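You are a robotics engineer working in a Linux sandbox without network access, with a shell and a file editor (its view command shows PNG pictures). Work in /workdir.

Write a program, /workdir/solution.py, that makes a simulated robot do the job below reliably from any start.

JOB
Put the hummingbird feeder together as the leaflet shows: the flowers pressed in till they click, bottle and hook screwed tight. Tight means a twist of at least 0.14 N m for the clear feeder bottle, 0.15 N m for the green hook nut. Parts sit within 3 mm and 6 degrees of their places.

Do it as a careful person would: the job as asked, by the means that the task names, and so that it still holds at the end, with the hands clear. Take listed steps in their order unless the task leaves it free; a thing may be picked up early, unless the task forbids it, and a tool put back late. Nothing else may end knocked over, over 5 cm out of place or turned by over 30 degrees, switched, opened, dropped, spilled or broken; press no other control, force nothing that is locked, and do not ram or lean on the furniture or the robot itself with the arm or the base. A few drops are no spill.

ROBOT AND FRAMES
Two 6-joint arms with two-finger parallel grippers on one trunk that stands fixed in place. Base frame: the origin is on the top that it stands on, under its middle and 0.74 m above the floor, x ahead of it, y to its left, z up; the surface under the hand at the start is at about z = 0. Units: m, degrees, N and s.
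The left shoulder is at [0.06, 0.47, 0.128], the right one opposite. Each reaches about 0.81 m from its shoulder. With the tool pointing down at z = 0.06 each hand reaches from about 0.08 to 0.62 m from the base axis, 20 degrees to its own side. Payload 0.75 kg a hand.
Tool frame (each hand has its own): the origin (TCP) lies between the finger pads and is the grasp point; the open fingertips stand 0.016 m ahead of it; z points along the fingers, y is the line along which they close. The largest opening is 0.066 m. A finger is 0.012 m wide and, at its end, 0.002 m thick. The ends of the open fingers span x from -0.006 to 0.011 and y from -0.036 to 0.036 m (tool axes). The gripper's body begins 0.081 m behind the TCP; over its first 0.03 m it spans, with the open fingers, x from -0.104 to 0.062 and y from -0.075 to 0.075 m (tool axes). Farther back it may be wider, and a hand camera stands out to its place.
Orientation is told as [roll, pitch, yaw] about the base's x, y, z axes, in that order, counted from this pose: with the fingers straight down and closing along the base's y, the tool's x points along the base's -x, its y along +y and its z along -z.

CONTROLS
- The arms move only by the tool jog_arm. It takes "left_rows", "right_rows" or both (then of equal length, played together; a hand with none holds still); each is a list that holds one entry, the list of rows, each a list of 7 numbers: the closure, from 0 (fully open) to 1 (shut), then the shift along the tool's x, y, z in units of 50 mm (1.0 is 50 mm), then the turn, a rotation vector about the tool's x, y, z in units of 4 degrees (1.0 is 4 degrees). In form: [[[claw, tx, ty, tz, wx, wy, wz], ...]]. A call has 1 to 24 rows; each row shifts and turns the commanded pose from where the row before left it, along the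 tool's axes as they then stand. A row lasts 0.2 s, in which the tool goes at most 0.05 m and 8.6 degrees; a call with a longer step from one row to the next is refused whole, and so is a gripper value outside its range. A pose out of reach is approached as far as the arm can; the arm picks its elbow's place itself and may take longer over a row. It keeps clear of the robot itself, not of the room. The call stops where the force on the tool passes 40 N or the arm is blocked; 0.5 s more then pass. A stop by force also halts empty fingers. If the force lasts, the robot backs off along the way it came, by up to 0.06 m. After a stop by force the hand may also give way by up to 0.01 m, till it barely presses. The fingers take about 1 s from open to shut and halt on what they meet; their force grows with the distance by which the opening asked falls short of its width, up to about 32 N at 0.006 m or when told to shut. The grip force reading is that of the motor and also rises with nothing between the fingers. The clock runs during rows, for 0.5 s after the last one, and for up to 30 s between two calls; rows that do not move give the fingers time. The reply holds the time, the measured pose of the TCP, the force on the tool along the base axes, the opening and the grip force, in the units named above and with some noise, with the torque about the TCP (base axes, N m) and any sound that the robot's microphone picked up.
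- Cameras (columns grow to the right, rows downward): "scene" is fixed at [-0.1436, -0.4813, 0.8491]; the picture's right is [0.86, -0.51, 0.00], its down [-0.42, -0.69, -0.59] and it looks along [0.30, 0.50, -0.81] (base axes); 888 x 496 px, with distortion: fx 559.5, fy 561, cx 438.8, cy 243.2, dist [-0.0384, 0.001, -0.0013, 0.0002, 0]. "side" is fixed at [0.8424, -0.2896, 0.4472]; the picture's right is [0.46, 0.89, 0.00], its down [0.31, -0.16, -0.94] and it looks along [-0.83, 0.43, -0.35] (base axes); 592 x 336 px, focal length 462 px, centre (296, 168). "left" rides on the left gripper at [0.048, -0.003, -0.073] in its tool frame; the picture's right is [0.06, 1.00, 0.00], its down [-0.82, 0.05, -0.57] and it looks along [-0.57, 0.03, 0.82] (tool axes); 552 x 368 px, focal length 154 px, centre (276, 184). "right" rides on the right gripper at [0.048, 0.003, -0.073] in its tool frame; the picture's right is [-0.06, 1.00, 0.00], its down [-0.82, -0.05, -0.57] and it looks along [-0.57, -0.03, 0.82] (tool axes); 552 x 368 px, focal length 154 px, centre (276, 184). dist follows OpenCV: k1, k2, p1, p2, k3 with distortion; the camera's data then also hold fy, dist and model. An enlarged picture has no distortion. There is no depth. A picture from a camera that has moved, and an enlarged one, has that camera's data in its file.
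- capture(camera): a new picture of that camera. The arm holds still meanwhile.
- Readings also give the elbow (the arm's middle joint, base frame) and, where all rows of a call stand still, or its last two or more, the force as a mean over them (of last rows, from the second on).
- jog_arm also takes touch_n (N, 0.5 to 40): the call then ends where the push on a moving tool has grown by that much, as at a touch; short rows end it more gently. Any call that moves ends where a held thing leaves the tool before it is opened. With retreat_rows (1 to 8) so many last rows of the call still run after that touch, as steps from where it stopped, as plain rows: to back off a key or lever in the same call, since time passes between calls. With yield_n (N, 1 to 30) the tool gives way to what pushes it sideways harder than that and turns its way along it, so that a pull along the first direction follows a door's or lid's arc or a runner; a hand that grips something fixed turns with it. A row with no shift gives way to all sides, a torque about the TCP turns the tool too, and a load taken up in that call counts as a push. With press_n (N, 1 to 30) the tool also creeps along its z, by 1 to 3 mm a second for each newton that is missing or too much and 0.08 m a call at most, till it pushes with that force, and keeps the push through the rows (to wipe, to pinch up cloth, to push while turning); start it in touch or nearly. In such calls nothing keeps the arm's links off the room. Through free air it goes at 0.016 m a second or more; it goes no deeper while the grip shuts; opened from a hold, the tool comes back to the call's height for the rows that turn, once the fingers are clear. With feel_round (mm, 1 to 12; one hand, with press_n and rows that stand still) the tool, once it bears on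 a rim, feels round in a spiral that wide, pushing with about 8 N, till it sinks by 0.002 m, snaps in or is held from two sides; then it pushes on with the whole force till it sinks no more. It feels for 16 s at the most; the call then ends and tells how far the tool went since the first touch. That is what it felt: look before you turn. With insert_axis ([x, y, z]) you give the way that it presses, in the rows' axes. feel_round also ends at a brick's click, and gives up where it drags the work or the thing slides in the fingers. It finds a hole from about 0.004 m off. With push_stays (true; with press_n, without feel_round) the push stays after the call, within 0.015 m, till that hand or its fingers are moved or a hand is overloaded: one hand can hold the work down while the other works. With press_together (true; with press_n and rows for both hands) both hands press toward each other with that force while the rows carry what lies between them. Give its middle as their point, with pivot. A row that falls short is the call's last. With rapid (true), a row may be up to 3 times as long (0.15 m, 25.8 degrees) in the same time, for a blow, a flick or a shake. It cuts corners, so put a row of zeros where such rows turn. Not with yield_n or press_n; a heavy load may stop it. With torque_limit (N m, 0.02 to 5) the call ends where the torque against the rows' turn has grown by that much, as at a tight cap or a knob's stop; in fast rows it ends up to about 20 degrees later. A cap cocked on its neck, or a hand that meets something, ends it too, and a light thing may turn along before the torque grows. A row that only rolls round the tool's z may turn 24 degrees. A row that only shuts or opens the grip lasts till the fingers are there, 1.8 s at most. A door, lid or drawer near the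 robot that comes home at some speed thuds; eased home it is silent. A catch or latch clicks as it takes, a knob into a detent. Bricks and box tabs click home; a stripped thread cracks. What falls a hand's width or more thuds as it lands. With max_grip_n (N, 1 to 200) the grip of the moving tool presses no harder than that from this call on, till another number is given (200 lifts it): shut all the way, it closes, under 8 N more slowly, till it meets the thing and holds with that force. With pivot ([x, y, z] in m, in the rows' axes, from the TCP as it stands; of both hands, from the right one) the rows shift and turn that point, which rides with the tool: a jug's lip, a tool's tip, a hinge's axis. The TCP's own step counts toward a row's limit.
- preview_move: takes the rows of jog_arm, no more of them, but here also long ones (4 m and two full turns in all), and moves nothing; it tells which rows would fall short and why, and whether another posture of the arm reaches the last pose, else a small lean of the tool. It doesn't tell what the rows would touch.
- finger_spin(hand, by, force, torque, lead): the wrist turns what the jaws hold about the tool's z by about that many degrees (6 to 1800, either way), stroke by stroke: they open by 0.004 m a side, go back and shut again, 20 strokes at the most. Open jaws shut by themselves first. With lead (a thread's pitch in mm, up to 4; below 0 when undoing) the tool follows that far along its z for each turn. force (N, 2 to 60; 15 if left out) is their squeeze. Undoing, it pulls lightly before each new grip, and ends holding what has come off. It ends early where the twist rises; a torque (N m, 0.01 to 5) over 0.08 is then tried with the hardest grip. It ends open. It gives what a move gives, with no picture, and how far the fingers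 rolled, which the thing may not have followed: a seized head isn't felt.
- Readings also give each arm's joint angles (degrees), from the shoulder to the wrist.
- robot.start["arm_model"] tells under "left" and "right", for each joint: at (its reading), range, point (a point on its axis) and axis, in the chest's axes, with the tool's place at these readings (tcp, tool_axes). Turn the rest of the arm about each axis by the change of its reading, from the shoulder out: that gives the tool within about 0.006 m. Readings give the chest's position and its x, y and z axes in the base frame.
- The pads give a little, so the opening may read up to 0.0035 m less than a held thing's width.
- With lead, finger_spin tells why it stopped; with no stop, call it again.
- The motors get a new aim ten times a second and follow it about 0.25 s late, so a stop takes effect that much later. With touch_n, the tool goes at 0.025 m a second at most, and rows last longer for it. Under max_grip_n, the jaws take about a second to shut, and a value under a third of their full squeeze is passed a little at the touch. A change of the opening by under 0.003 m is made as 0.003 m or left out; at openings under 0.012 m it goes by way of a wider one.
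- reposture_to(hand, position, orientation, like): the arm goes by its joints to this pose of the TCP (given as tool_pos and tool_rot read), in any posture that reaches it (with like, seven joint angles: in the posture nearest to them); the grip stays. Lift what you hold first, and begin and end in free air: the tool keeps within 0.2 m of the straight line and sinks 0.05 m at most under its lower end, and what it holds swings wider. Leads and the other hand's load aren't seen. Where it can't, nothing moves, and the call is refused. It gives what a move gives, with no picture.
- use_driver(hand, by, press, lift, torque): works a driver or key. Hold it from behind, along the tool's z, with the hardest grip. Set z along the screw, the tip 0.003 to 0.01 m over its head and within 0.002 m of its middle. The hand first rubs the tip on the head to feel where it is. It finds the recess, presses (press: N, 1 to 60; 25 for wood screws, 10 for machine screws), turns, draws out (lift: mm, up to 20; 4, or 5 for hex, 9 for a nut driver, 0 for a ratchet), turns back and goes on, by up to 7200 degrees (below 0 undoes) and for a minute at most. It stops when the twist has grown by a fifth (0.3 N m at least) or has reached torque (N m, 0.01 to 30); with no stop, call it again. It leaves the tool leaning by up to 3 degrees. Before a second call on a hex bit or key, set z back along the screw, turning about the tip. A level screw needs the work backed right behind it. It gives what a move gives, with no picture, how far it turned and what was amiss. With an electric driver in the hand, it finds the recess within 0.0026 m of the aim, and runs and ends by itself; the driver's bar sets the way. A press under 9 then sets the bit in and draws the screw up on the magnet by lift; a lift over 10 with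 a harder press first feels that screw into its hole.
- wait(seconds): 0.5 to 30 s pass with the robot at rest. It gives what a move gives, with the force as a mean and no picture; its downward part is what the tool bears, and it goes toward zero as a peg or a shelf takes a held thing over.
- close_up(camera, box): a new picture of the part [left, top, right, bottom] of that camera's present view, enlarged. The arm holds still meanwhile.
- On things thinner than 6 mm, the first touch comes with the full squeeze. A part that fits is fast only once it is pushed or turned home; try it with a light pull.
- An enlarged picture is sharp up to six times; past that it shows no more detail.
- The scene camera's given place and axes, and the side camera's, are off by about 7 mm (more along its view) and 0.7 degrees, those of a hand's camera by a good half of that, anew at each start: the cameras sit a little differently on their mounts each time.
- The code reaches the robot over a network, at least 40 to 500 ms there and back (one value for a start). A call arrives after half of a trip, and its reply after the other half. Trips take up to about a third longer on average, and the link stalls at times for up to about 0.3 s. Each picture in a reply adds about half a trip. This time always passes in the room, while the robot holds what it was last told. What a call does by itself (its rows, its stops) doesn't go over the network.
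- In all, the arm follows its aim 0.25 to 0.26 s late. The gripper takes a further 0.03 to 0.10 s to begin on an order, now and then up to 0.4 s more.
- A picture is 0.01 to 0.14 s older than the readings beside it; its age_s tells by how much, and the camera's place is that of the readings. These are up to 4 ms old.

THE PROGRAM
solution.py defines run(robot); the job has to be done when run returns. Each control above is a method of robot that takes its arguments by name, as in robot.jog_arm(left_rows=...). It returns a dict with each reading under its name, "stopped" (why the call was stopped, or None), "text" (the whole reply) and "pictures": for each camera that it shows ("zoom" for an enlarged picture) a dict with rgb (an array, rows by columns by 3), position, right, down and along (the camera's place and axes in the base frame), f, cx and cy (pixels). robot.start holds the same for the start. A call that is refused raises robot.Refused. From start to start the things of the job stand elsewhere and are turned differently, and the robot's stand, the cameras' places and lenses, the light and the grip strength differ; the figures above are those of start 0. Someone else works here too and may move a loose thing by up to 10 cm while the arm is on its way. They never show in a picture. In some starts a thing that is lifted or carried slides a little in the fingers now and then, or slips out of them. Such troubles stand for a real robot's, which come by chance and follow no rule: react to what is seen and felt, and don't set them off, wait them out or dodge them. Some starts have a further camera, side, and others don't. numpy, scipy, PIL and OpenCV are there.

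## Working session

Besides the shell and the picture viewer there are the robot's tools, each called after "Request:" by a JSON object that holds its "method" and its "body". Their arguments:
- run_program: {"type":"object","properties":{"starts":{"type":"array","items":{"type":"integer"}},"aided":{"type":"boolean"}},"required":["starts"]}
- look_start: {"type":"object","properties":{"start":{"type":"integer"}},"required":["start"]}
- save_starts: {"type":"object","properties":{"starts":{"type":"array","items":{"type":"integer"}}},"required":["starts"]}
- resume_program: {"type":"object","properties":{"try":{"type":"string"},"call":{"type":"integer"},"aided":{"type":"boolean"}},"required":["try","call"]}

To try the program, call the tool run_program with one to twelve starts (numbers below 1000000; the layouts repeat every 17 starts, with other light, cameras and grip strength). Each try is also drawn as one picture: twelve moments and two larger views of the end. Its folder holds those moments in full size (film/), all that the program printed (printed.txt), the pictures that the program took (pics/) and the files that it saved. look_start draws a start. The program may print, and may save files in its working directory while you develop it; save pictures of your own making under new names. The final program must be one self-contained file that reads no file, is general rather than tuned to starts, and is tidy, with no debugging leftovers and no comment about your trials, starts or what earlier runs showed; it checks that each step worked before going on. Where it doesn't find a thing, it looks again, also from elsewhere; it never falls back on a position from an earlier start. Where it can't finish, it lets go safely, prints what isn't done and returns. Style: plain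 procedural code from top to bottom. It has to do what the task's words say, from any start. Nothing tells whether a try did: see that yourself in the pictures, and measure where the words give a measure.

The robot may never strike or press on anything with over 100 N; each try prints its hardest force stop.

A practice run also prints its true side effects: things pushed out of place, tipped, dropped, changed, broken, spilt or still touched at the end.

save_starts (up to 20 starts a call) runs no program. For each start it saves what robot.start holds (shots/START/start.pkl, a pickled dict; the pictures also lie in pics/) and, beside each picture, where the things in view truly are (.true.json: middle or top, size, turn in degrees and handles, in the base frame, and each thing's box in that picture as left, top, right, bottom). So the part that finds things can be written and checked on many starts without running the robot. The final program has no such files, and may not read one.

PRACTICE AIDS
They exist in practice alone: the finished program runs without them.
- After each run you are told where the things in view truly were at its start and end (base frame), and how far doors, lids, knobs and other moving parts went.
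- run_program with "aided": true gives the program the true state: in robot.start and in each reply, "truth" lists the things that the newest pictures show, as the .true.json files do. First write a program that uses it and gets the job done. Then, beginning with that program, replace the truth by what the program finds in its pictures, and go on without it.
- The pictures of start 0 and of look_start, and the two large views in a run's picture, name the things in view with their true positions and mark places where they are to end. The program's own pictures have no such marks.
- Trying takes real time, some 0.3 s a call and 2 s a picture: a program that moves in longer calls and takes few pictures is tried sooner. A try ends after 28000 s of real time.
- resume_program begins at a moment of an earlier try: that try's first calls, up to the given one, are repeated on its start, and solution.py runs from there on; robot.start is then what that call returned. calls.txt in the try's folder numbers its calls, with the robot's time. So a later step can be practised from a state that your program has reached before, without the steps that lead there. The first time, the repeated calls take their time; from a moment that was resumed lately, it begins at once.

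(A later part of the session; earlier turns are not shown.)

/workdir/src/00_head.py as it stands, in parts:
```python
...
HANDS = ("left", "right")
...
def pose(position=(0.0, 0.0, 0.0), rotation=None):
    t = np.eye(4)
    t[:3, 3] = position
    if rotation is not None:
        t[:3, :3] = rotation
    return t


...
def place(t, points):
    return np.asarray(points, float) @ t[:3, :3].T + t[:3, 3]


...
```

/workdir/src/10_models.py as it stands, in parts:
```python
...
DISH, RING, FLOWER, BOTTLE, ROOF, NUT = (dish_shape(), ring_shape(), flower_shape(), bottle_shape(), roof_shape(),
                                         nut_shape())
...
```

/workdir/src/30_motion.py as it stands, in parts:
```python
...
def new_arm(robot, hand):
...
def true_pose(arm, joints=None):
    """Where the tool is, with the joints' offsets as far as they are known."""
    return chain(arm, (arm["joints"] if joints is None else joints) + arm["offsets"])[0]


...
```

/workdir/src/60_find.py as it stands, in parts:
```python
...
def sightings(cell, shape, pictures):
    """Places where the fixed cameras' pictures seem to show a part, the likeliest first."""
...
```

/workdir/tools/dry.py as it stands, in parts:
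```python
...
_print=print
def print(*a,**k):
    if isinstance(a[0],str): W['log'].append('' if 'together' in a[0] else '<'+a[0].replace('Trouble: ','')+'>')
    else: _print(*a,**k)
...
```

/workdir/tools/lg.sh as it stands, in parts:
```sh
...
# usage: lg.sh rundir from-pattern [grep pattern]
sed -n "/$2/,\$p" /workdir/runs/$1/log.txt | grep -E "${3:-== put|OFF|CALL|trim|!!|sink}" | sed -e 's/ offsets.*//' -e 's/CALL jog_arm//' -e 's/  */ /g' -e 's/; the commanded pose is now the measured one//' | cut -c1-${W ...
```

```bash
cd /workdir && head -30 runs/020_start13/log.txt | cut -c1-420; sed -n 1,16p runs/020_start13/calls.txt | cut -c1-200; echo; sed -n '/^\[91 126s\] == put_flower/,/^\[131 /p' runs/020_start16/log.txt | cut -c1-170
```

```text
[1 1s]    TRUTH red feeder dish [166.   7.  20.] yaw -78.0 tilt 0
[1 1s]    TRUTH green perch ring [ 39. 280.   6.] yaw -73.0 tilt 0
[1 1s]    TRUTH red feeder roof [220. 240.  17.] yaw -90.0 tilt 0
[1 1s]    TRUTH yellow feeder flower [  45. -174.   19.] yaw -111.0 tilt 0
[1 1s]    TRUTH yellow feeder flower [  23. -229.   19.] yaw -111.0 tilt 0
[1 1s]    TRUTH yellow feeder flower [ 101. -195.   19.] yaw -111.0 tilt 0
[1 1s]    TRUTH yellow feeder flower [  79. -251.   19.] yaw -111.0 tilt 0
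[1 1s]    TRUTH clear feeder bottle [  26. -305.   86.] yaw -111.0 tilt 0
[1 1s]    TRUTH green hook nut [213. -95.  26.] yaw -86.0 tilt 0
[1 1s]    TRUTH leaflet [396. 167. 133.] yaw -91.0 tilt 0
[1 1s]    TRUTH drying board [  50. -244.    9.] yaw -111.0 tilt 0
[4 3s] mount right True [ 0.  -1.1  1.8]
[9 11s] mount left True [-3.4 -1.5 -3.2]
[11 11s] == find  bottle
[11 11s] == look_from_above  right bottle
[12 18s]   CALL jog_arm {} stopped: stopped in row 17 (right hand): the arm was blocked (hand on something outside); the commanded pose is now the measured one F [-4.4, 5.7, -1.8] M [-0.65, -0.35, 0.14] w 0.0661 | stops so far: 1 / stopped in row 17 (right hand): the arm was blocked (hand on something outside); the commanded pose is now the measured one
[12 18s] !! TROUBLE in look_from_above the right arm was stopped on its way
[12 18s] !! TROUBLE in find the right arm was stopped on its way
[12 18s] == recover 
[12 18s] == get_clear 
[19 26s] mount right True [ 0.  -1.1  1.8]
[23 28s] mount left True [-3.4 -1.5 -3.2]
[25 28s] == find  bottle
[25 28s] == look_from_above  right bottle
[26 35s]   CALL jog_arm {} stopped: stopped in row 17 (right hand): the arm was blocked (hand on something outside); the commanded pose is now the measured one F [-0.6, 1.9, -1.4] M [-0.09, -0.08, -0.01] w 0.0661 | stops so far: 2 / stopped in row 17 (right hand): the arm was blocked (hand on something outside); the commanded pose is now the measured one
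[26 35s] !! TROUBLE in look_from_above the right arm was stopped on its way
[26 35s] !! TROUBLE in find the right arm was stopped on its way
[26 35s] == recover 
[26 35s] == get_clear 
[33 42s] mount right True [ 0.1 -1.1  1.8]
1 0.8 s jog_arm
2 3.0 s jog_arm
3 3.1 s capture
4 3.3 s close_up
5 4.2 s jog_arm
6 9.7 s jog_arm
7 10.7 s jog_arm
8 10.8 s capture
9 10.9 s close_up
10 11.2 s capture
11 11.3 s capture
12 17.8 s jog_arm
13 18.8 s jog_arm
14 19.6 s jog_arm
15 21.6 s jog_arm
16 22.4 s jog_arm

[91 126s] == put_flower 
[91 126s] == find_to_take  flower
[91 126s] == find  flower
[93 136s] == look_from_above  right flower
[97 143s] v31 fit flower 0.88 moved [ 1.  -2.5  1.2] [-0.1  0.  -0.2] at [  32.  -124.5   11.2] tilt 0.1
[97 143s] v31 fit flower 0.88 moved [ 1.  -2.5  1.2] [-0.1  0.  -0.6] at [  32.  -124.5   11.2] tilt 0.1
[97 143s] == take  right flower
[100 147s] v32 fit flower 0.96 moved [-0.7  1.7 -0.5] [-0.1  0.1 -0.1] at [  31.3 -123.2   10. ] tilt 0.3
[101 149s]    trim True 0 [-0.5  0.2 -0.4] -> [-0.5  0.2 -0.4]
[102 149s] v33 fit flower 0.96 moved [-0.3  0.3 -0.4] [-0.1  0.1 -0.1] at [  31.  -122.9    9.6] tilt 0.4
[103 151s]    trim True 0 [-0.5 -0.1  0.8] -> [-0.5 -0.1  0.8]
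[104 151s] v34 fit flower 0.93 moved [ 0. -0. -0.] [-0.1  0.   0.1] at [  31.1 -122.9    9.7] tilt 0.5
[105 152s]    trim True 1 [-0.5  0.4 -3. ] -> [ 0.3 -0.7  0.1]
[106 152s] v35 fit flower 0.94 moved [-0.2 -0.2  0.2] [-0.1 -0.  -0.1] at [  30.9 -123.1   10.1] tilt 0.5
[109 157s]    TRUTH yellow feeder flower [  20. -123.   41.] yaw -88.0 tilt 0
[110 157s] v36 fit flower 0.98 moved [-0.7  0.7  0. ] [-0.1 -0.1 -0.1] at [  29.8 -123.6   32.9] tilt 0.2
[110 157s] == carry_over  right
[111 160s]    TRUTH yellow feeder flower [182.  57.  62.] yaw -114.0 tilt 0
[112 160s] v37 fit flower 0.87 moved [-0.  -0.2  0.3] [-0.3 -0.1 -0.2] at [197.6  51.   52.9] tilt 1.0
[112 160s] v37 fit dish 0.19 moved [-0.2  0.4  6.1] [-0.1  0.   0.1] at [177.8  16.    6.3] tilt 0.1
[112 160s] v37 fit dish 0.19 moved [-5.  -5.7  3.6] [-0.4 -0.2  0.4] at [173.    9.9   3.8] tilt 0.4
[113 160s] v38 fit dish 0.20 moved [-0.4  1.5  6.1] [ 0.3 -0.2 -0.5] at [177.6  17.1   6.2] tilt 0.6
[113 160s] v38 fit dish 0.16 moved [-5.1 -5.8  3.8] [0.2 0.  1.1] at [172.9   9.8   4. ] tilt 0.2
[113 160s] !! TROUBLE in carry_over the dish is no longer where it stood
[113 160s] !! TROUBLE in put_flower the dish is no longer where it stood
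[113 160s] == recover 
[113 160s] == get_clear 
[115 164s]    TRUTH yellow feeder flower [182.  57. 102.] yaw -115.0 tilt 1
[115 164s] == find  dish
[116 170s]    TRUTH yellow feeder flower [ 300. -352.  279.] yaw -136.0 tilt 2
[117 172s]    TRUTH yellow feeder flower [ 268. -400.  266.] yaw -139.0 tilt 2
[117 172s] == look_from_above  left dish
[120 175s] v40 fit dish 0.68 moved [ 2.2 -1.4  0.4] [0.1 0.3 1.6] at [177.2  17.2   0.4] tilt 0.3
[120 175s] v40 fit dish 0.90 moved [ 2.2 -1.4  0.3] [0.1 0.3 1.2] at [177.2  17.2   0.3] tilt 0.3
[120 175s] == put_flower 
[121 180s] == carry_over  right
[123 184s] v41 fit flower 0.85 moved [-0.1 -0.2  0.4] [-0.3  0.2  0.1] at [198.   47.3  47.9] tilt 2.0
[123 184s] v41 fit dish 0.17 moved [-0.2  1.6  1. ] [-0.5 -0.  -0.3] at [177.7  18.6   1.1] tilt 0.4
[123 184s] v41 fit dish 0.24 moved [-4.7  1.2  2.7] [-0.4  0.4 -0. ] at [173.3  18.2   2.8] tilt 0.6
[124 184s] v42 fit dish 0.18 moved [-0.4  1.   0.2] [ 0.1  0.3 -0.1] at [177.6  18.1   0.3] tilt 0.5
[124 184s] v42 fit dish 0.19 moved [-3.2  2.8  3.8] [0.2 0.5 1.1] at [174.7  19.8   3.9] tilt 0.5
[124 184s] !! TROUBLE in carry_over the dish is no longer where it stood
[124 184s] !! TROUBLE in put_flower the dish is no longer where it stood
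[124 184s] == recover 
[124 184s] == get_clear 
[126 189s]    TRUTH yellow feeder flower [183.  54.  96.] yaw -84.0 tilt 1
[126 189s] == find  dish
[127 194s]    TRUTH yellow feeder flower [ 308. -338.  279.] yaw -130.0 tilt 2
[128 196s] == look_from_above  left dish
[131 200s] v44 fit dish 0.44 moved [1.4 1.  5.1] [-0.1 -0.8  1.8] at [176.4  18.1   5.1] tilt 0.9
```

View /workdir/runs/020_start13/film.png

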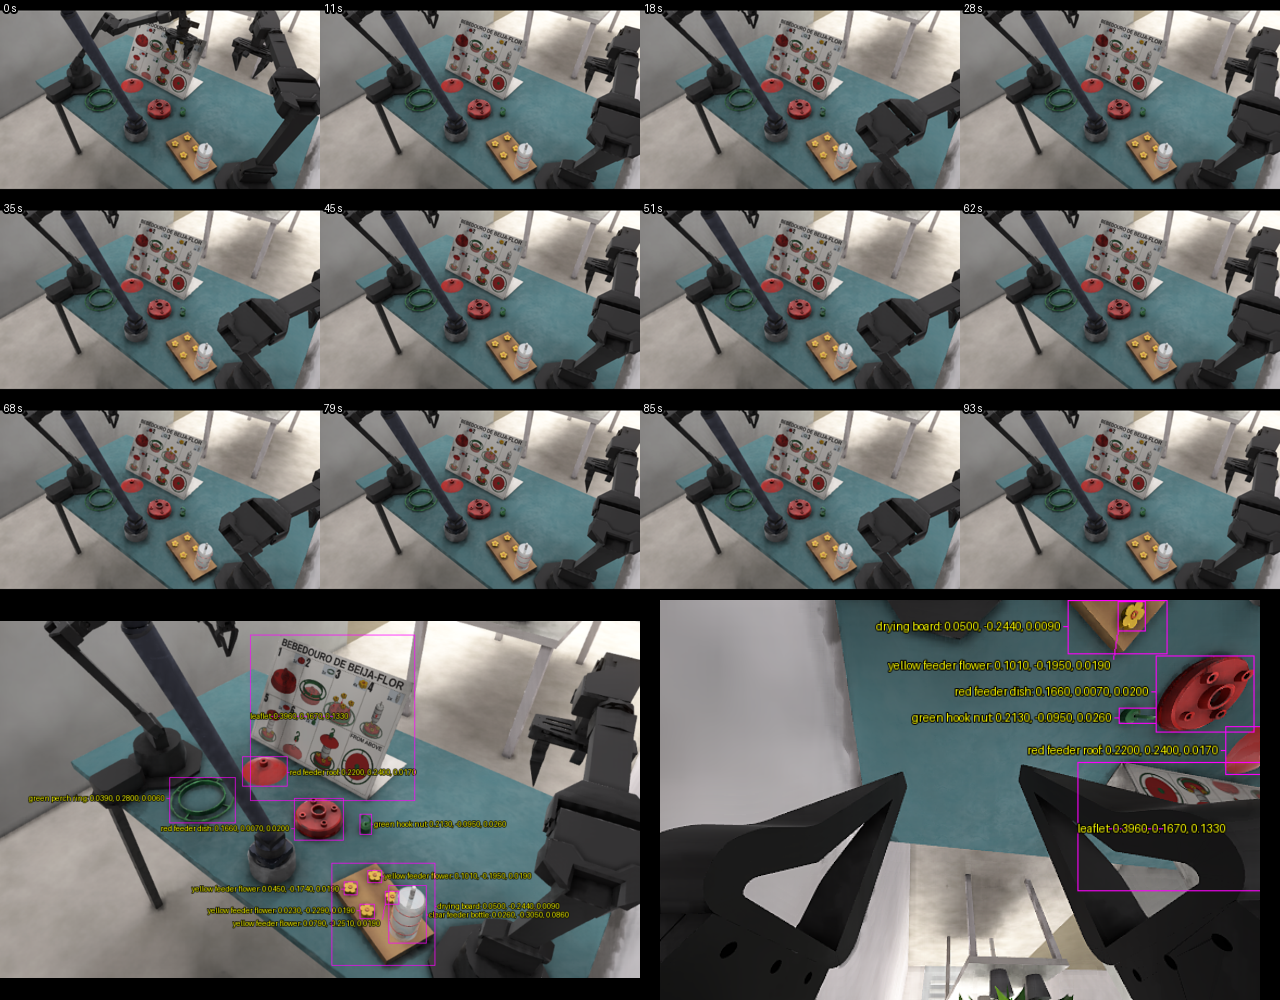

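```bash
cd /workdir && cat tools/dry.py; ls runs/020_start13 runs/020_start13/film; cat tools/dev.py
```

```text
"""Kinematic dry run with true places: usage dry.py layouts... ; reports elbow overhang, joint limits, crowding."""
exec(open('/workdir/tools/dev.py').read())
import time
FRICTION_LAG=np.zeros(6); W={}; VERB=os.environ.get('V')
def note(arm,q):
    by=W['step']+'/'+W.get('fn','')
    cyl=obstacles(W['cell'],W.get('but',())); cyl=cyl[cyl[:,4]<1]
    c=crowding(hand_balls(arm['width'])*[1,1,1,1,0],true_pose(arm,q),cyl) if W.get('fn')=='travel' else 0
    for k,v in (('elbow',overhang(arm,q)/MM-8),('limit',-joint_room(arm,q).min()),('crowd',c/MM-2)):
        if v>0: W['bad'][(by,k)]=max(W['bad'].get((by,k),0),round(v))
def jog(arm,rows,**o):
    t=chain(arm,arm['joints'])[0]; q=arm['joints']
    for r in rows:
        t=t@pose(np.array(r[1:4])*.05,turn(np.radians(np.array(r[4:])*4))); q=joints_for(arm,t,q); note(arm,q); W['rows']+=1
    arm.update(joints=q,read=t,force=np.zeros(3),moment=np.zeros(3),width=(1-arm['grip'])*.066 if arm['grip']<1 else W.get('w',0))
    return {'stopped':None,'text':''}
_travel,_take=travel,take
def travel(*a):
    W['fn']='travel'; _travel(*a); W['fn']=''
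def take(cell,arm,shape,holds,grip=None):
    W['w']=(grip or GRIPS[shape['name']])[1]; p=cell['at'][shape['name']]; _take(cell,arm,shape,holds,grip)
    W['T']=[(n,t) for n,t in W['T'] if not(n==shape['name'] and size(t[:3,3]-p[:3,3])<.01)]
    W['log'].append(f"{shape['name'][:3]}:{arm['hand'][0]}{angle_between(true_pose(arm)[:3,2],-UP):.0f}")
_put_down=put_down
def put_down(cell,arm,point):
    n=arm['held'][0]['name']; _put_down(cell,arm,point); cell['at'][n]=pose(point,upright(cell['at'][n])[:3,:3]); W['T'].append((n,cell['at'][n]))
    W['log'].append(f"->{(point[:2]*1e3).round().astype(int)}")
def near(shape,p,r): return sorted([t for n,t in W['T'] if n==shape['name'] and size(t[:2,3]-p[:2])<r],key=lambda t:size(t[:2,3]-p[:2]))
def sightings(cell,shape,pictures): return [t[:3,3] for t in near(shape,np.zeros(3),1)]
def fixed_pictures(cell):
    if cell['working']: park(cell,cell['arms'][cell['working']])
def overview(cell,arm): cell['bare']=W['bare']
def likely_places(shape,view,p,reach,z,count): return [(1,t[:3,3]) for t in near(shape,p,reach)]
def measure(arm,shape,where,afresh=False): return (near(shape,where[:3,3],.02)+[None])[0]
def find_mount(arm): return True
def measure_held(*a): return True
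def check_held(arm): pass
def disturb(n):
    rng=W['rng']; T=W['T']; i=[k for k,_ in T].index(n); r={'dish':.082 if W['cell']['fitted'] else .06,'ring':.082,'roof':.061,'nut':.013,'flower':.04,'bottle':.05}
    for _ in range(200):
        t=shifted(T[i][1],bearing(rng.uniform(0,360))*rng.uniform(.05,.1))
        if size(t[:2,3])>r[n]+.055 and -.09+r[n]<t[0,3]<.35-r[n] and all(size(t[:2,3]-u[:2,3])>r[n]+r[m]+.005 for m,u in T if m!=n): T[i]=(n,t); break
    W['log'].append(f"[{n} moved {(T[i][1][:2,3]*1e3).round().astype(int)}]")
def _dish(cell):
    if W.get('when')==len(cell['fitted']) and cell['loose'] is None and W['step']!='survey': W['when']=None; disturb('dish')
    if not near(DISH,cell['at']['dish'][:3,3],.02): raise Trouble('dish gone')
def check_both(cell,arm,seat):
    _dish(cell); return held_parts(arm)[0][1][:3,3]-(cell['at']['dish']@seat)[:3,3]
def inspect(cell,arm,shape,seat): return seat
def touch_down(arm,depth): move(arm,shifted(true_pose(arm),-UP*depth)); return depth
def bear_down(*a): pass
def press_till_click(arm,f): arm['heard']='snap' if len(f)>5 or not os.environ.get('P') else ''
def run_down(cell,arm,seat,h,f): roll(arm,100,10)
def tighten(*a): return True
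def stud_tip(cell,arm):
    if arm['held']: _dish(cell)
    return place(cell['at']['dish'],UP*STUD_TIP)
def look(*a): pass
def fit(shape,where,*a,**k): return where,1
if os.environ.get('X'): exec(open(os.environ['X']).read())
for _n in ('put_ring','put_flower','put_bottle','put_roof','put_nut','survey'):
    def _w(f,n=_n):
        def g(cell): W['step']=n; return f(cell)
        g.__name__=n; return g
    globals()[_n]=_w(globals()[_n])
STEPS=[(n,globals()[f.__name__]) for n,f in STEPS]
_assemble=assemble
def assemble(cell): W['cell']=cell; _assemble(cell)
_print=print
def print(*a,**k):
    if isinstance(a[0],str): W['log'].append('' if 'together' in a[0] else '<'+a[0].replace('Trouble: ','')+'>')
    else: _print(*a,**k)
for s in map(int,sys.argv[1:]):
    st=pickle.load(open(f'/workdir/shots/{s%17}/start.pkl','rb')); rng=np.random.default_rng(s)
    class R:
        start=st; Refused=KeyboardInterrupt
        def capture(camera): return st
    T=[]; bare=(MAP[...,0]>-.08)
    for t in truth_of(s%17):
        k=kind_of(t['name']); c=np.array(t['centre'])
        if k: T.append((k,pose((c[0],c[1],SH[k]['rest']),spin(t['yaw']))))
        elif 'board' in t['name']:
            l=np.abs((MAP-c)@spin(t['yaw'])); bare&=~((l[...,0]<.105)&(l[...,1]<.06))
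    W.update(T=T,bad={},log=[],rows=0,step='set',bare=bare,cell={'arms':{},'span':(-9,9),'at':{},'fitted':[]},rng=rng,when=None); t0=time.time()
    if 17<=s<170: disturb(('dish','ring','roof','nut')[rng.integers(4)])
    if s>=170: W['when']=(0,1,3,5,6,7)[rng.integers(6)]
    run(R)
    print(s,*W['log'],'rows',W['rows'],f'{time.time()-t0:.0f}s',{f'{a}:{b}':v for (a,b),v in W['bad'].items()},flush=True)
runs/020_start13:
calls.txt
film
film.png
follow.pkl
log.txt
pics
printed.txt
solution.py
views.pkl

runs/020_start13/film:
00_0s.png
01_11s.png
02_18s.png
03_28s.png
04_35s.png
05_45s.png
06_51s.png
07_62s.png
08_68s.png
09_79s.png
10_85s.png
11_93s.png
import pickle,json,glob,sys,os
for _f in sorted(glob.glob('/workdir/src/[0-9]*.py')): exec(compile(open(_f).read(),_f,'exec'))
np.set_printoptions(precision=2,suppress=True,linewidth=200)
def draw(shape,where,view,img=None,col=(255,255,255),others=(),k=1.5):
    if img is None: img=cv2.resize(np.clip(view['rgb'],0,255).astype(np.uint8),None,fx=k,fy=k,interpolation=cv2.INTER_CUBIC)
    e=outline(shape,where,view,others); px=project(view,place(where,e['points']))[0]
    for q,sd,kd in zip(px,e['side'],e['kind']): cv2.circle(img,(int((q[0]+.5)*k),int((q[1]+.5)*k)),1,(0,255,255) if sd else (0,0,255) if kd else col,-1)
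    return img
def sheet(ims,path,cols=3,w=600):
    ims=[cv2.resize(i,(w,int(w*2/3))) if abs(i.shape[1]/i.shape[0]-1.5)<.02 else np.vstack([cv2.resize(i,(w,int(w*i.shape[0]/i.shape[1]))),np.zeros((int(w*2/3)-int(w*i.shape[0]/i.shape[1]),w,3),np.uint8)]) for i in ims]
    while len(ims)%cols: ims.append(ims[0]*0)
    cv2.imwrite(path,np.vstack([np.hstack(ims[i:i+cols]) for i in range(0,len(ims),cols)])[...,::-1])
SH={'dish':DISH,'ring':RING,'flower':FLOWER,'bottle':BOTTLE,'roof':ROOF,'nut':NUT}
def kind_of(name):
    for k in ('dish','ring','flower','bottle','roof','nut'):
        if k in name and 'board' not in name and 'leaflet' not in name: return k
def truth_of(s):
    T=[]
    for f in sorted(glob.glob(f'/workdir/shots/{s}/pics/*.true.json')):
        j=json.load(open(f))
        for t in (j if isinstance(j,list) else j.get('things',j)):
            if not any(t['name']==u['name'] and size(np.array(t['centre'])-u['centre'])<.005 for u in T): T.append(t)
    return T
```

```bash
cd /workdir && cat > /tmp/x.py <<'E'
_f0=follow
def follow(arm,path,**o):
    if W['step']=='survey' and arm['hand']=='right' and len(path)>15 and not W.get('shown',0)>1:
        W['shown']=W.get('shown',0)+1
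        for k,q in enumerate(path):
            t=true_pose(arm,q); _print(k,np.degrees(q).round(),(t[:3,3]*1e3).round(),t[:3,2].round(2),'wrist',(place(t,(0,0,-.2))*1e3).round(),'block',(place(t,(-.1,0,-.125))*1e3).round())
    _f0(arm,path,**o)
E
X=/tmp/x.py python3 tools/dry.py 13 | cut -c1-170 | head -40; python3 -c "
import pickle,numpy as np
st=pickle.load(open('shots/13/start.pkl','rb')); m=st['arm_model']['right']; print(np.array(m['point']).round(3)); print(m['range'])"
```

```text
0 [ 19. -24. 104.  -0. 100.  -8.] [ 277. -397.  278.] [ 0.  0. -1.] wrist [ 277. -397.  478.] block [ 367. -352.  403.]
1 [ 22. -23. 104.  -0.  99. -11.] [ 274. -383.  277.] [ 0.  0. -1.] wrist [ 274. -383.  477.] block [ 358. -329.  402.]
2 [ 25. -23. 104.  -0.  99. -14.] [ 270. -370.  275.] [ 0.  0. -1.] wrist [ 270. -370.  475.] block [ 347. -307.  400.]
3 [ 29. -23. 104.  -0.  99. -17.] [ 265. -358.  273.] [ 0.  0. -1.] wrist [ 265. -358.  473.] block [ 335. -286.  398.]
4 [ 32. -23. 105.  -0.  98. -20.] [ 259. -345.  271.] [ 0.  0. -1.] wrist [ 259. -345.  471.] block [ 320. -266.  396.]
5 [ 36. -23. 105.  -0.  98. -23.] [ 252. -333.  270.] [ 0.  0. -1.] wrist [ 252. -333.  470.] block [ 304. -248.  395.]
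6 [ 39. -23. 105.  -0.  98. -26.] [ 245. -321.  268.] [ 0.  0. -1.] wrist [ 245. -321.  468.] block [ 287. -230.  393.]
7 [ 42. -22. 105.  -0.  97. -29.] [ 236. -309.  266.] [ 0.  0. -1.] wrist [ 236. -309.  466.] block [ 269. -215.  391.]
8 [ 46. -22. 105.  -0.  97. -32.] [ 228. -298.  265.] [ 0.  0. -1.] wrist [ 228. -298.  465.] block [ 249. -201.  390.]
9 [ 49. -22. 105.  -0.  97. -35.] [ 218. -288.  263.] [ 0.  0. -1.] wrist [ 218. -288.  463.] block [ 228. -188.  388.]
10 [ 52. -22. 106.  -0.  96. -38.] [ 208. -278.  261.] [-0.  0. -1.] wrist [ 208. -278.  461.] block [ 207. -178.  386.]
11 [ 56. -22. 106.  -0.  96. -41.] [ 197. -268.  259.] [-0.  0. -1.] wrist [ 197. -268.  459.] block [ 185. -169.  384.]
12 [ 59. -21. 106.  -0.  95. -44.] [ 185. -260.  257.] [-0.  0. -1.] wrist [ 185. -260.  457.] block [ 163. -162.  383.]
13 [ 63. -21. 106.  -0.  95. -47.] [ 173. -251.  256.] [-0.  0. -1.] wrist [ 173. -251.  456.] block [ 140. -157.  381.]
14 [ 66. -21. 106.  -0.  95. -50.] [ 161. -244.  254.] [-0.  0. -1.] wrist [ 161. -244.  454.] block [ 117. -154.  379.]
15 [ 69. -21. 107.  -0.  94. -53.] [ 148. -237.  252.] [-0.  0. -1.] wrist [ 148. -237.  452.] block [  94. -153.  377.]
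16 [ 73. -21. 107.  -0.  94. -56.] [ 134. -231.  250.] [-0.  0. -1.] wrist [ 134. -231.  450.] block [  71. -154.  375.]
17 [ 76. -20. 107.  -0.  94. -59.] [ 120. -226.  249.] [-0.  0. -1.] wrist [ 120. -226.  449.] block [  49. -156.  374.]
18 [ 79. -20. 107.  -0.  93. -62.] [ 106. -222.  247.] [-0.  0. -1.] wrist [ 106. -222.  447.] block [  28. -160.  372.]
19 [ 83. -20. 107.  -0.  93. -65.] [  91. -219.  245.] [-0.  0. -1.] wrist [  91. -219.  445.] block [   7. -166.  370.]
20 [ 86. -20. 107.  -0.  92. -68.] [  77. -216.  243.] [-0.  0. -1.] wrist [  77. -216.  443.] block [ -14. -173.  368.]
21 [ 90. -20. 108.  -0.  92. -71.] [  62. -215.  241.] [-0.  0. -1.] wrist [  62. -215.  441.] block [ -33. -182.  366.]
22 [ 93. -19. 108.  -0.  92. -74.] [  46. -214.  240.] [-0.  0. -1.] wrist [  46. -214.  440.] block [ -51. -192.  365.]
23 [ 96. -19. 108.  -0.  91. -77.] [  31. -214.  238.] [-0.  0. -1.] wrist [  31. -214.  438.] block [ -68. -203.  363.]
24 [100. -19. 108.  -0.  91. -80.] [  16. -215.  236.] [-0.  0. -1.] wrist [  16. -215.  436.] block [ -84. -215.  361.]
13 nut:r0 ->[ 245 -150] rin:l0 flo:r0 flo:r10 flo:r10 flo:r0 bot:r30 roo:l0 nut:r0  rows 1066 3s {}
[[ 0.06  -0.47  -0.048]
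 [ 0.06  -0.47   0.   ]
 [ 0.06  -0.47   0.   ]
 [ 0.082 -0.453  0.305]
 [ 0.239 -0.333  0.34 ]
 [ 0.317 -0.273  0.357]
 [ 0.316 -0.274  0.253]]
[[-175.0, 175.0], [-104.0, 70.0], [0.0, 0.0], [2.0, 178.0], [-175.0, 175.0], [-105.0, 126.0], [-175.0, 175.0]]
```

View /workdir/runs/020_start13/film/04_35s.png

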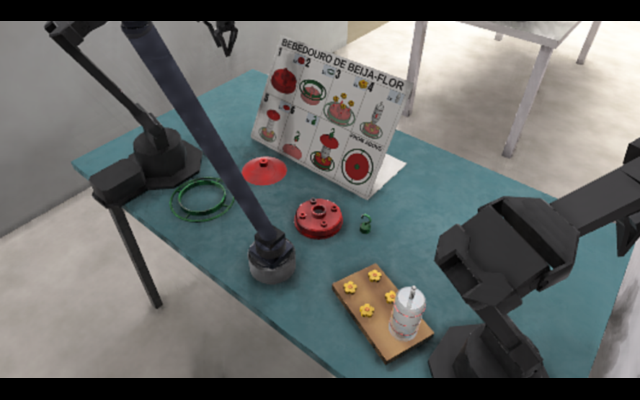

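```bash
cd /workdir && ls runs/020_start13/pics | head -20; cat > tools/sight.py <<'E'
"""usage: sight.py rundir picnum... : what the fixed pictures of a run give"""
exec(open('/workdir/tools/dev.py').read())
def load(f):
    j=json.load(open(f[:-4]+'.json')); j['rgb']=cv2.imread(f)[...,::-1].copy(); return j
if __name__=='__main__':
    d=sys.argv[1]; s=int(d.split('start')[1]); st=pickle.load(open(f'/workdir/shots/{s%17}/start.pkl','rb'))
    class R: start=st
    cell={'arms':{h:new_arm(R,h) for h in HANDS},'at':{},'fitted':[]}
    pics=[load(f) for n in sys.argv[2:] for f in glob.glob(f'/workdir/runs/{d}/pics/{n}*.png')]
    for shape in (DISH,RING,ROOF,FLOWER,NUT,BOTTLE):
        p=sightings(cell,shape,pics); print(shape['name'],[(x[:2]*1e3).round().astype(int).tolist() for x in p])
        if p: cell['at'][shape['name']]=pose(p[0])
E
cat runs/020_start13/pics/*scene.json | head -c 600
```

```text
000_left.json
000_left.png
000_right.json
000_right.png
000_scene.json
000_scene.png
000_side.json
000_side.png
003_right.json
003_right.png
004_zoom.json
004_zoom.png
009_left.json
009_left.png
010_zoom.json
010_zoom.png
011_scene.json
011_scene.png
012_side.json
012_side.png
{"position": [-0.3916, -0.4451, 0.7483], "right": [0.6317, -0.7752, 0.0], "down": [-0.5378, -0.4383, -0.7202], "along": [0.5583, 0.455, -0.6937], "f": 601.1, "cx": 438.8, "cy": 243.2, "fy": 602.7, "dist": [-0.0384, 0.001, -0.0013, 0.0002, 0], "model": "radial", "age_s": 0.053}{"position": [-0.3916, -0.4451, 0.7483], "right": [0.6317, -0.7752, 0.0], "down": [-0.5378, -0.4383, -0.7202], "along": [0.5583, 0.455, -0.6937], "f": 601.1, "cx": 438.8, "cy": 243.2, "fy": 602.7, "dist": [-0.0384, 0.001, -0.0013, 0.0002, 0], "model": "radial", "age_s": 0.041}{"position": [-0.3916, -0.4451, 0.7483], "righ
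```

```bash
cd /workdir && python3 tools/sight.py 020_start13 011 012; python3 - <<'E'
import pickle,numpy as np
np.set_printoptions(precision=0,suppress=True,linewidth=200)
for f in pickle.load(open('/workdir/runs/020_start13/follow.pkl','rb'))[:12]: print(f['call'],f['by'],f['hand'],np.degrees(f['q']),np.degrees(f['asked']),np.degrees(f['went']))
E
```

```text
dish [[146, -12], [166, 20], [182, 196], [202, 260], [126, 64]]
ring [[42, 284], [26, 256]]
roof [[194, 208], [218, 248]]
flower [[30, -220], [54, -168], [30, -188], [10, -244], [86, -240], [82, -208], [62, -260]]
nut [[194, -112], [222, -92], [-34, 232]]
bottle [[18, -316], [-14, -332], [18, -256], [-2, -216], [430, 416], [542, -392], [270, 416]]
1 move right [ 37.  -6.  86.  -0. 101.  37.] [ 0.  1. -3. -0.  3. -0.] [-0.  1. -3.  0.  2. -0.]
2 travel right [ 37.  -5.  83.  -0. 103.  37.] [-22. -19.  21.   0.  -3. -42.] [-22. -19.  20.   0.  -3. -42.]
5 move left [ 56.  40.  31.  -0. 110.  56.] [-0.  2. -5. -0.  3. -0.] [-0.  2. -5. -0.  3. -0.]
7 travel left [ 56.  43.  25.  -0. 113.  56.] [-41. -67.  78.   0. -13. -60.] [-42. -68.  79.   1. -13. -62.]
15 move right [-28. -36. 114.  -9. 103.   7.] [ 0.  2. -9. -0.  7. -1.] [ 0.  3. -9. -0.  7. -2.]
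16 move right [-28. -34. 105.  -9. 110.   5.] [0. 0. 0. 0. 0. 0.] [ 0.  0. -0. -0.  0.  0.]
17 travel right [-28. -34. 105.  -9. 110.   5.] [ 43.  10.  -1.   9. -10. -10.] [ 43.  10.  -1.   8. -10.  -9.]
20 move left [ 14. -25. 104.   1. 100.  -6.] [ 0.  1. -4.  0.  3.  0.] [ 0.  2. -4.  0.  3.  0.]
21 travel left [ 14. -23. 100.   1. 103.  -6.] [ 1. -1.  3. -1. -3.  1.] [ 1. -2.  3. -1. -3.  1.]
29 move right [-28. -36. 114.  -9. 103.   6.] [ 0.  2. -9. -0.  7. -1.] [-0.  3. -9. -0.  7. -2.]
30 move right [-28. -33. 105.  -9. 109.   4.] [0. 0. 0. 0. 0. 0.] [ 0.  0. -0. -0.  0.  0.]
31 travel right [-28. -33. 105.  -9. 109.   4.] [43. 10. -1.  9. -9. -9.] [43. 10. -1.  8. -9. -7.]
```

```bash
cd /workdir && cat tools/show.py; python3 tools/show.py 020_start16 3 37 38 40 41 44 45
```

```text
# usage: show.py rundir cols view numbers...   -> pics/a.png with fit overlays
exec(open('/workdir/tools/dev.py').read())
V=pickle.load(open(sys.argv[1]+'/views.pkl','rb')); ims=[]
for n in sys.argv[3:]:
    e=V[int(n.rstrip('r'))-1]; v=view_of(e['pic'],e['camera'],e['balance']); v['hidden']=np.unpackbits(e['hidden']).reshape(v['hidden'].shape).astype(np.float32)
    img=cv2.resize(e['pic']['rgb'],None,fx=1.5,fy=1.5,interpolation=cv2.INTER_CUBIC); best={}
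    for f in e['fits']:
        if f[0] not in best or f[3]>best[f[0]][3]: best[f[0]]=f
    if not n.endswith('r'):
        for f in best.values(): draw((len(f)>6 and f[6]) or SHAPES[f[0]],f[2],v,img,others=[(SHAPES[a],b) for a,b in f[4]])
    cv2.putText(img,f"v{n} c{e['call']} "+' '.join(f'{f[0]} {f[3]:.2f}' for f in best.values()),(5,22),0,.7,(255,255,0),2); ims.append(img)
c=int(sys.argv[2]); sheet(ims,'/workdir/pics/a.png',c,min(828,1800//c))Traceback (most recent call last):
  File "/workdir/tools/show.py", line 3, in <module>
    V=pickle.load(open(sys.argv[1]+'/views.pkl','rb')); ims=[]
                  ~~~~^^^^^^^^^^^^^^^^^^^^^^^^^^^^^^^
FileNotFoundError: [Errno 2] No such file or directory: '020_start16/views.pkl'
```

View /workdir/pics/a.png

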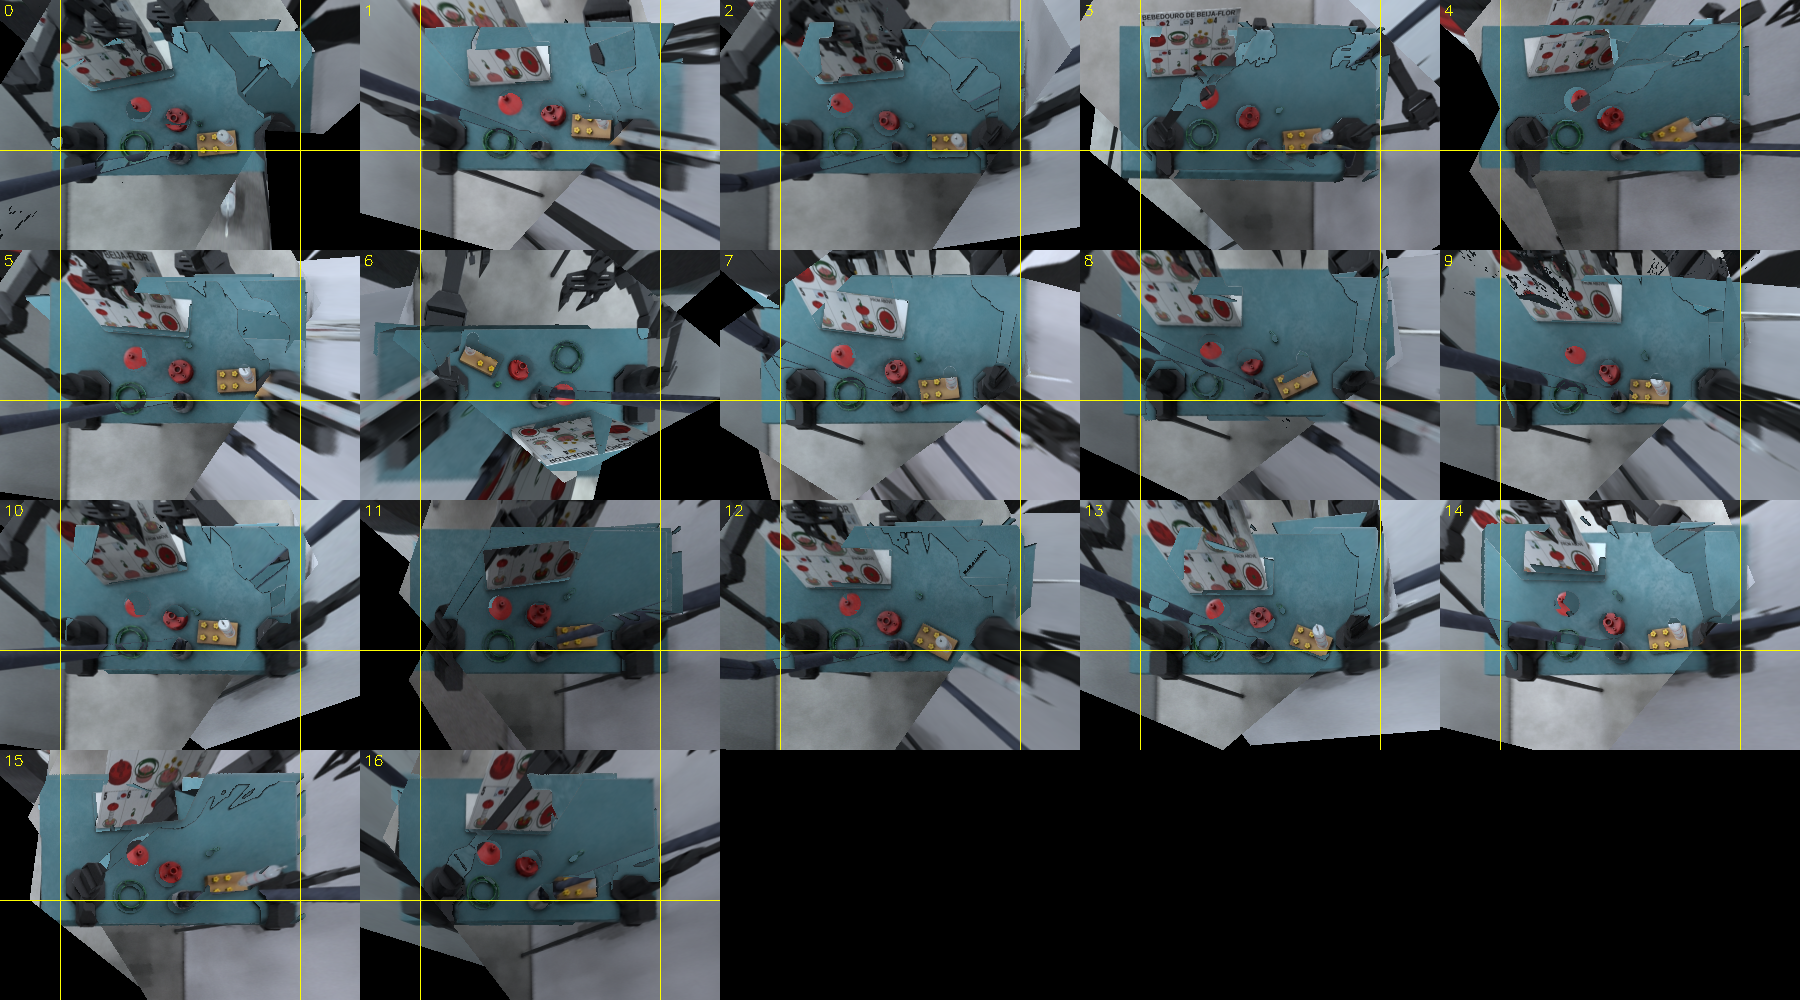

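```bash
cd /workdir && sed -i "s#V=pickle.load(open(sys.argv\[1\]+'/views.pkl'#V=pickle.load(open('/workdir/runs/'+sys.argv[1].replace('runs/','')+'/views.pkl'#; s#min(828,1800//c)#min(700,1500//c)#" tools/show.py && python3 tools/show.py 020_start16 3 37 38 40 41 44 45
```

```text
(no output)
```

View /workdir/pics/a.png

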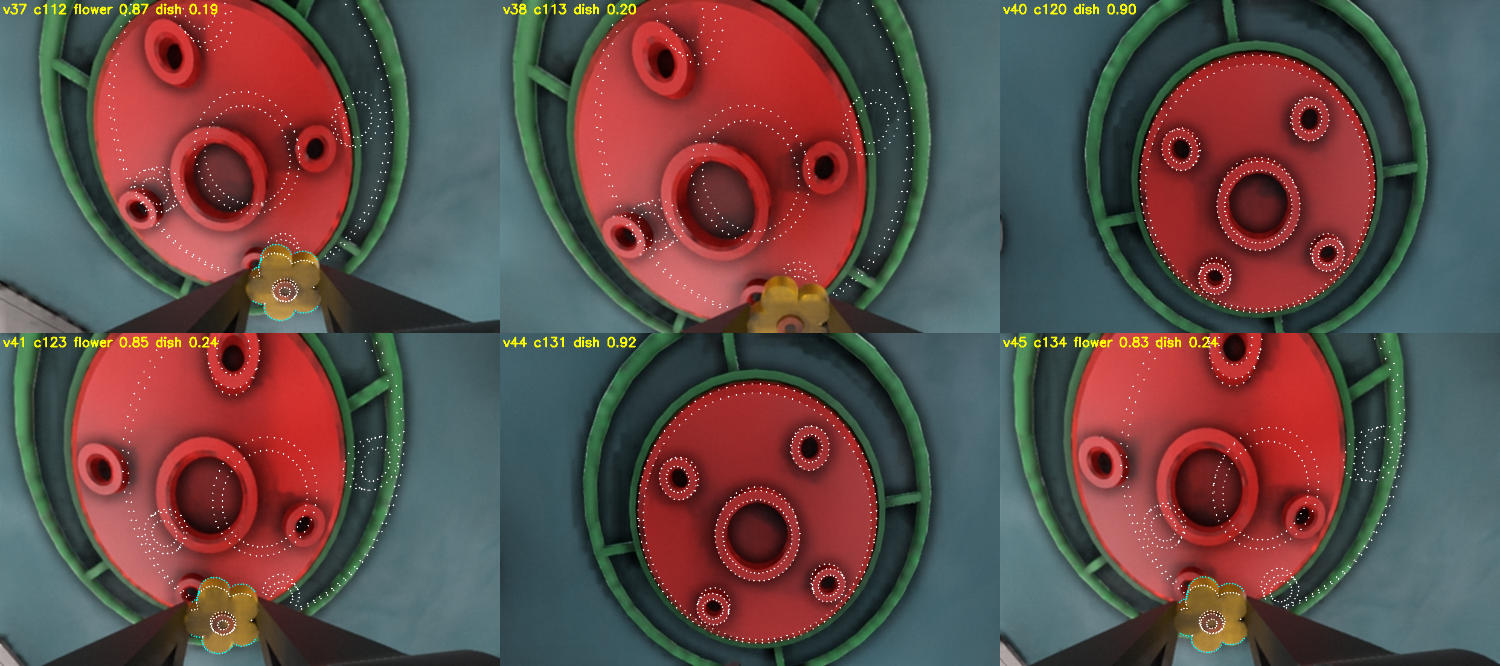

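```bash
cd /workdir && sed -n '/^\[70 96s\] == put_ring/,/^\[165 222s\] == put_fl/p' runs/020_start3/log.txt | grep -v 'trim\|fit dish' | sed -e 's/ offsets.*//' -e 's/  */ /g' | cut -c1-150
```

```text
[70 96s] == put_ring 
[70 96s] == find_to_take ring
[70 96s] == find ring
[71 101s] == look_from_above left ring
[75 111s] v26 fit ring 0.66 moved [ 0.4 1.4 -1.2] [-0.1 -0.3 0. ] at [ 74.4 275.4 -1.2] tilt 0.3
[75 111s] v26 fit ring 0.66 moved [ 0.4 1.4 -1.2] [-0.1 -0.3 0. ] at [ 74.4 275.4 -1.2] tilt 0.3
[75 111s] == take left ring
[78 116s] v27 fit ring 0.78 moved [0.3 0.8 0.3] [ 0.2 -0.1 0.1] at [ 74.2 275.4 0.2] tilt 0.3
[82 120s] v28 fit ring 0.87 moved [ 0.3 -0.1 -0.1] [ 0. -0.2 -0. ] at [ 73.7 275.4 -0. ] tilt 0.4
[86 124s] v29 fit ring 0.88 moved [0.2 0.2 0. ] [ 0. 0. -0.] at [ 73.3 275.7 -0. ] tilt 0.2
[88 125s] v30 fit ring 0.86 moved [-0.2 -0.2 0.3] [ 0. 0.1 -0. ] at [ 72.8 275.6 0.3] tilt 0.1
[91 129s] TRUTH green perch ring [ 73. 275. 30.] yaw -89.0 tilt 1
[92 129s] v31 fit ring 0.85 moved [-0.1 -0.3 -0. ] [-0.1 0.1 0.1] at [ 72. 276.6 24. ] tilt 0.6
[92 129s] == carry_over left
[93 133s] TRUTH green perch ring [154. 23. 61.] yaw -61.0 tilt 1
[94 133s] v32 fit ring 0.87 moved [ 0.2 0.7 -0.8] [ 0.2 -0.1 0. ] at [155. 25. 53.2] tilt 1.6
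[94 133s] OFF [ 3.1 4.5 47.3] rel tilt 1.7
[95 135s] TRUTH green perch ring [149. 18. 46.] yaw -60.0 tilt 3
[97 136s] v33 fit ring 0.84 moved [-0.2 -0.7 -2.7] [-2.8 0.9 0.1] at [150.4 20.3 38.9] tilt 2.8
[97 136s] SLIDE ring True [-0. 0.8 2.7] [-2.9 -0.1 -0.1] w 5.1 check_both
[97 136s] OFF [-1.1 -0.8 32.8] rel tilt 2.6
[98 138s] TRUTH green perch ring [150. 20. 34.] yaw -60.0 tilt 1
[100 139s] v34 fit ring 0.88 moved [-0. -0. -0.1] [-0.1 0. 0. ] at [151.5 21.8 31. ] tilt 0.7
[100 139s] OFF [ 0.2 -0.1 25.1] rel tilt 0.7
[101 141s] TRUTH green perch ring [149. 18. 24.] yaw -61.0 tilt 1
[103 142s] v35 fit ring 0.64 moved [ 0.1 -0.3 1. ] [-0. -0.6 -0.1] at [150.8 23.6 16.4] tilt 1.0
[103 142s] OFF [-0.3 1.1 10.5] rel tilt 1.0
[104 144s] TRUTH green perch ring [150. 20. 18.] yaw -59.0 tilt 5
[104 144s] CALL jog_arm {} stopped: stopped in row 3 (left hand): the held thing left the tool; the commanded pose is now the measured one F [-0.1, -0
[104 144s] !! TROUBLE in put_ring the left arm was stopped on its way
[104 144s] == recover 
[104 144s] == get_clear 
[105 145s] == let_go left
[106 146s] TRUTH green perch ring [151. 22. 12.] yaw -60.0 tilt 0
[107 148s] == find dish left
[107 148s] == look_from_above left dish
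[110 150s] == put_ring 
[110 150s] == find_to_take ring
[110 150s] == find ring
[110 150s] == look_from_above left ring
[113 152s] v39 fit ring 0.71 moved [-2.6 -1. 4.7] [ 0.2 -0.1 -0.1] at [150.5 23.4 4.7] tilt 0.2
[113 152s] v39 fit ring 0.80 moved [-2.6 -1. 4.7] [ 0.2 -0. -0.5] at [150.5 23.4 4.7] tilt 0.2
[113 152s] == take left ring
[116 156s] v40 fit ring 0.66 moved [1. 0.2 1.2] [-0.2 0.1 -0. ] at [151.3 24.2 3.9] tilt 0.2
[118 158s] v41 fit ring 0.64 moved [-0.1 0.6 0.2] [-0. -0. -0.1] at [151. 26.3 1. ] tilt 0.4
[118 158s] v41 fit ring 0.63 moved [-0.1 0.6 0.2] [ 0.3 0.1 -0. ] at [151.1 26.3 0.9] tilt 0.3
[120 159s] v42 fit ring 0.62 moved [ 0.2 0. -0.3] [-0. -0.2 -0.1] at [151.4 25.9 0.3] tilt 0.3
[120 159s] v42 fit ring 0.61 moved [ 0.2 0. -0.3] [ 0.2 -0.1 -0.5] at [151.4 25.9 0.2] tilt 0.3
[126 166s] v43 fit ring 0.61 moved [0. 0. 0.3] [ 0. 0.1 -0.1] at [151.4 25.7 0.5] tilt 0.2
[126 166s] v43 fit ring 0.61 moved [-0. 0. 0.3] [ 0.2 0. -0. ] at [151.4 25.6 0.5] tilt 0.2
[134 176s] TRUTH red feeder dish [151. 26. 20.] yaw -60.0 tilt 0
[134 176s] TRUTH green perch ring [150. 26. 21.] yaw -59.0 tilt 8
[135 176s] v44 fit ring 0.43 moved [ 0.6 -0.3 -1.4] [2.2 1.4 0.9] at [150.8 28.5 17.7] tilt 3.0
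[135 176s] v44 fit ring 0.43 moved [-0.1 -0. 0.5] [ 1.3 0.8 -0.2] at [150.7 28.5 17.7] tilt 3.3
[135 176s] SLIDE ring False [0. 0. 0.] [0. 0. 0.] w 5.3 check_held
[136 176s] v45 fit ring 0.40 moved [ 0.5 -0.4 -0.6] [2.1 2.3 0.9] at [150.7 28.4 18.7] tilt 3.3
[136 176s] v45 fit ring 0.42 moved [-0.1 0. 0.7] [1.3 0.9 0.7] at [150.7 28.5 17.9] tilt 3.5
[136 176s] SLIDE ring False [0. 0. 0.] [0. 0. 0.] w 5.3 check_held
[136 176s] !! TROUBLE in take the ring is not in the hand as it was gripped
[136 176s] !! TROUBLE in put_ring the ring is not in the hand as it was gripped
[136 176s] == recover 
[136 176s] == get_clear 
[138 179s] TRUTH green perch ring [150. 28. 61.] yaw -59.0 tilt 9
[138 179s] == find dish
[139 185s] TRUTH green perch ring [315. 321. 234.] yaw 55.0 tilt 11
[140 187s] TRUTH green perch ring [302. 484. 251.] yaw 116.0 tilt 12
[140 187s] == look_from_above right dish
[143 191s] == put_ring 
[144 196s] == carry_over left
[145 201s] TRUTH green perch ring [148. 26. 54.] yaw 118.0 tilt 10
[146 201s] v48 fit ring 0.37 moved [-0.3 0.8 -1.9] [-2.4 -3.4 1.1] at [149.3 28.7 52.8] tilt 4.6
[146 201s] v48 fit ring 0.75 moved [ 0. 0.6 -1.2] [0.7 0.2 1.1] at [149.1 27. 38.3] tilt 9.9
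[146 201s] SLIDE ring True [ 0.4 -1.6 16.4] [11.4 -0.5 4.8] w 5.1 check_both
[146 201s] OFF [-2. -1.1 39.9] rel tilt 9.7
[147 202s] TRUTH green perch ring [153. 26. 50.] yaw 124.0 tilt 0
[150 205s] v49 fit ring 0.80 moved [ 0. 0.1 -0.2] [-0.1 0. 0. ] at [153. 30.4 41.7] tilt 0.1
[150 205s] OFF [-0.7 0.7 36. ] rel tilt 0.6
[151 206s] TRUTH green perch ring [150. 25. 38.] yaw 124.0 tilt 1
[152 206s] v50 fit ring 0.77 moved [-0. 0.1 -0.1] [-0. 0.1 0.1] at [153.2 30.3 30.9] tilt 0.5
[152 206s] OFF [-0.5 -1. 24.9] rel tilt 0.2
[153 208s] TRUTH green perch ring [151. 26. 28.] yaw 124.0 tilt 1
[155 209s] v51 fit ring 0.49 moved [-0.7 -0.7 1.2] [0.6 2. 0.3] at [153.4 31.1 16.7] tilt 2.1
[155 209s] v51 fit ring 0.71 moved [-0.1 -0.3 0.3] [ 0.4 -0.2 -0.1] at [153.6 31. 18.3] tilt 1.4
[155 209s] SLIDE ring True [ 0.3 -0.3 -3. ] [-1.2 -0.3 5.2] w 5.1 check_both
[155 209s] OFF [-0.1 -0.7 12.4] rel tilt 1.1
[156 211s] TRUTH green perch ring [151. 27. 14.] yaw 130.0 tilt 0
[158 212s] v52 fit ring 0.70 moved [ 0.1 -0.1 0.4] [-0.1 -0.4 0. ] at [153.6 31.3 9.8] tilt 0.3
[158 212s] OFF [ 0.4 -0.1 3.7] rel tilt 0.4
[159 214s] sink:sink went -0.0 0.9 -2.1 tilt 0.2 F 0 -1 1 Mz 0.01 | play -0.12 1.15 -0.33 0.19 0.31 0.04 | tau 0.15 0.47 0.45 0.08 0.18 -0.01 w 5.1
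[160 216s] sink:sink went -0.0 0.2 -0.4 tilt 0.1 F 0 -1 1 Mz 0.01 | play -0.08 1.16 -0.38 0.05 0.23 0.09 | tau 0.03 0.60 0.52 0.05 0.14 -0.01 w 5.1
[161 217s] sink:sink went -0.2 0.1 -0.3 tilt 0.0 F 1 -1 1 Mz 0.01 | play -0.10 1.17 -0.38 0.05 0.24 0.07 | tau 0.25 0.57 0.47 0.12 0.12 -0.01 w 5.1
[162 219s] sink:ease went -0.0 0.8 0.0 tilt 0.2 F 1 -4 -0 Mz 0.00 | play -0.00 0.03 -0.08 0.05 -0.14 -0.01 | tau 0.08 0.32 0.90 0.02 0.72 0.01 w 5.1
[162 219s] == let_go left
[165 222s] v53 fit ring 0.76 moved [ 0.1 1.5 -0.8] [-0.2 0.1 4.5] at [152.8 32.8 5.5] tilt 0.2
[165 222s] INSPECT ring (array([ 0.9, 1.3, -0.8]), 0.2)
[165 222s] == put_flower 
```

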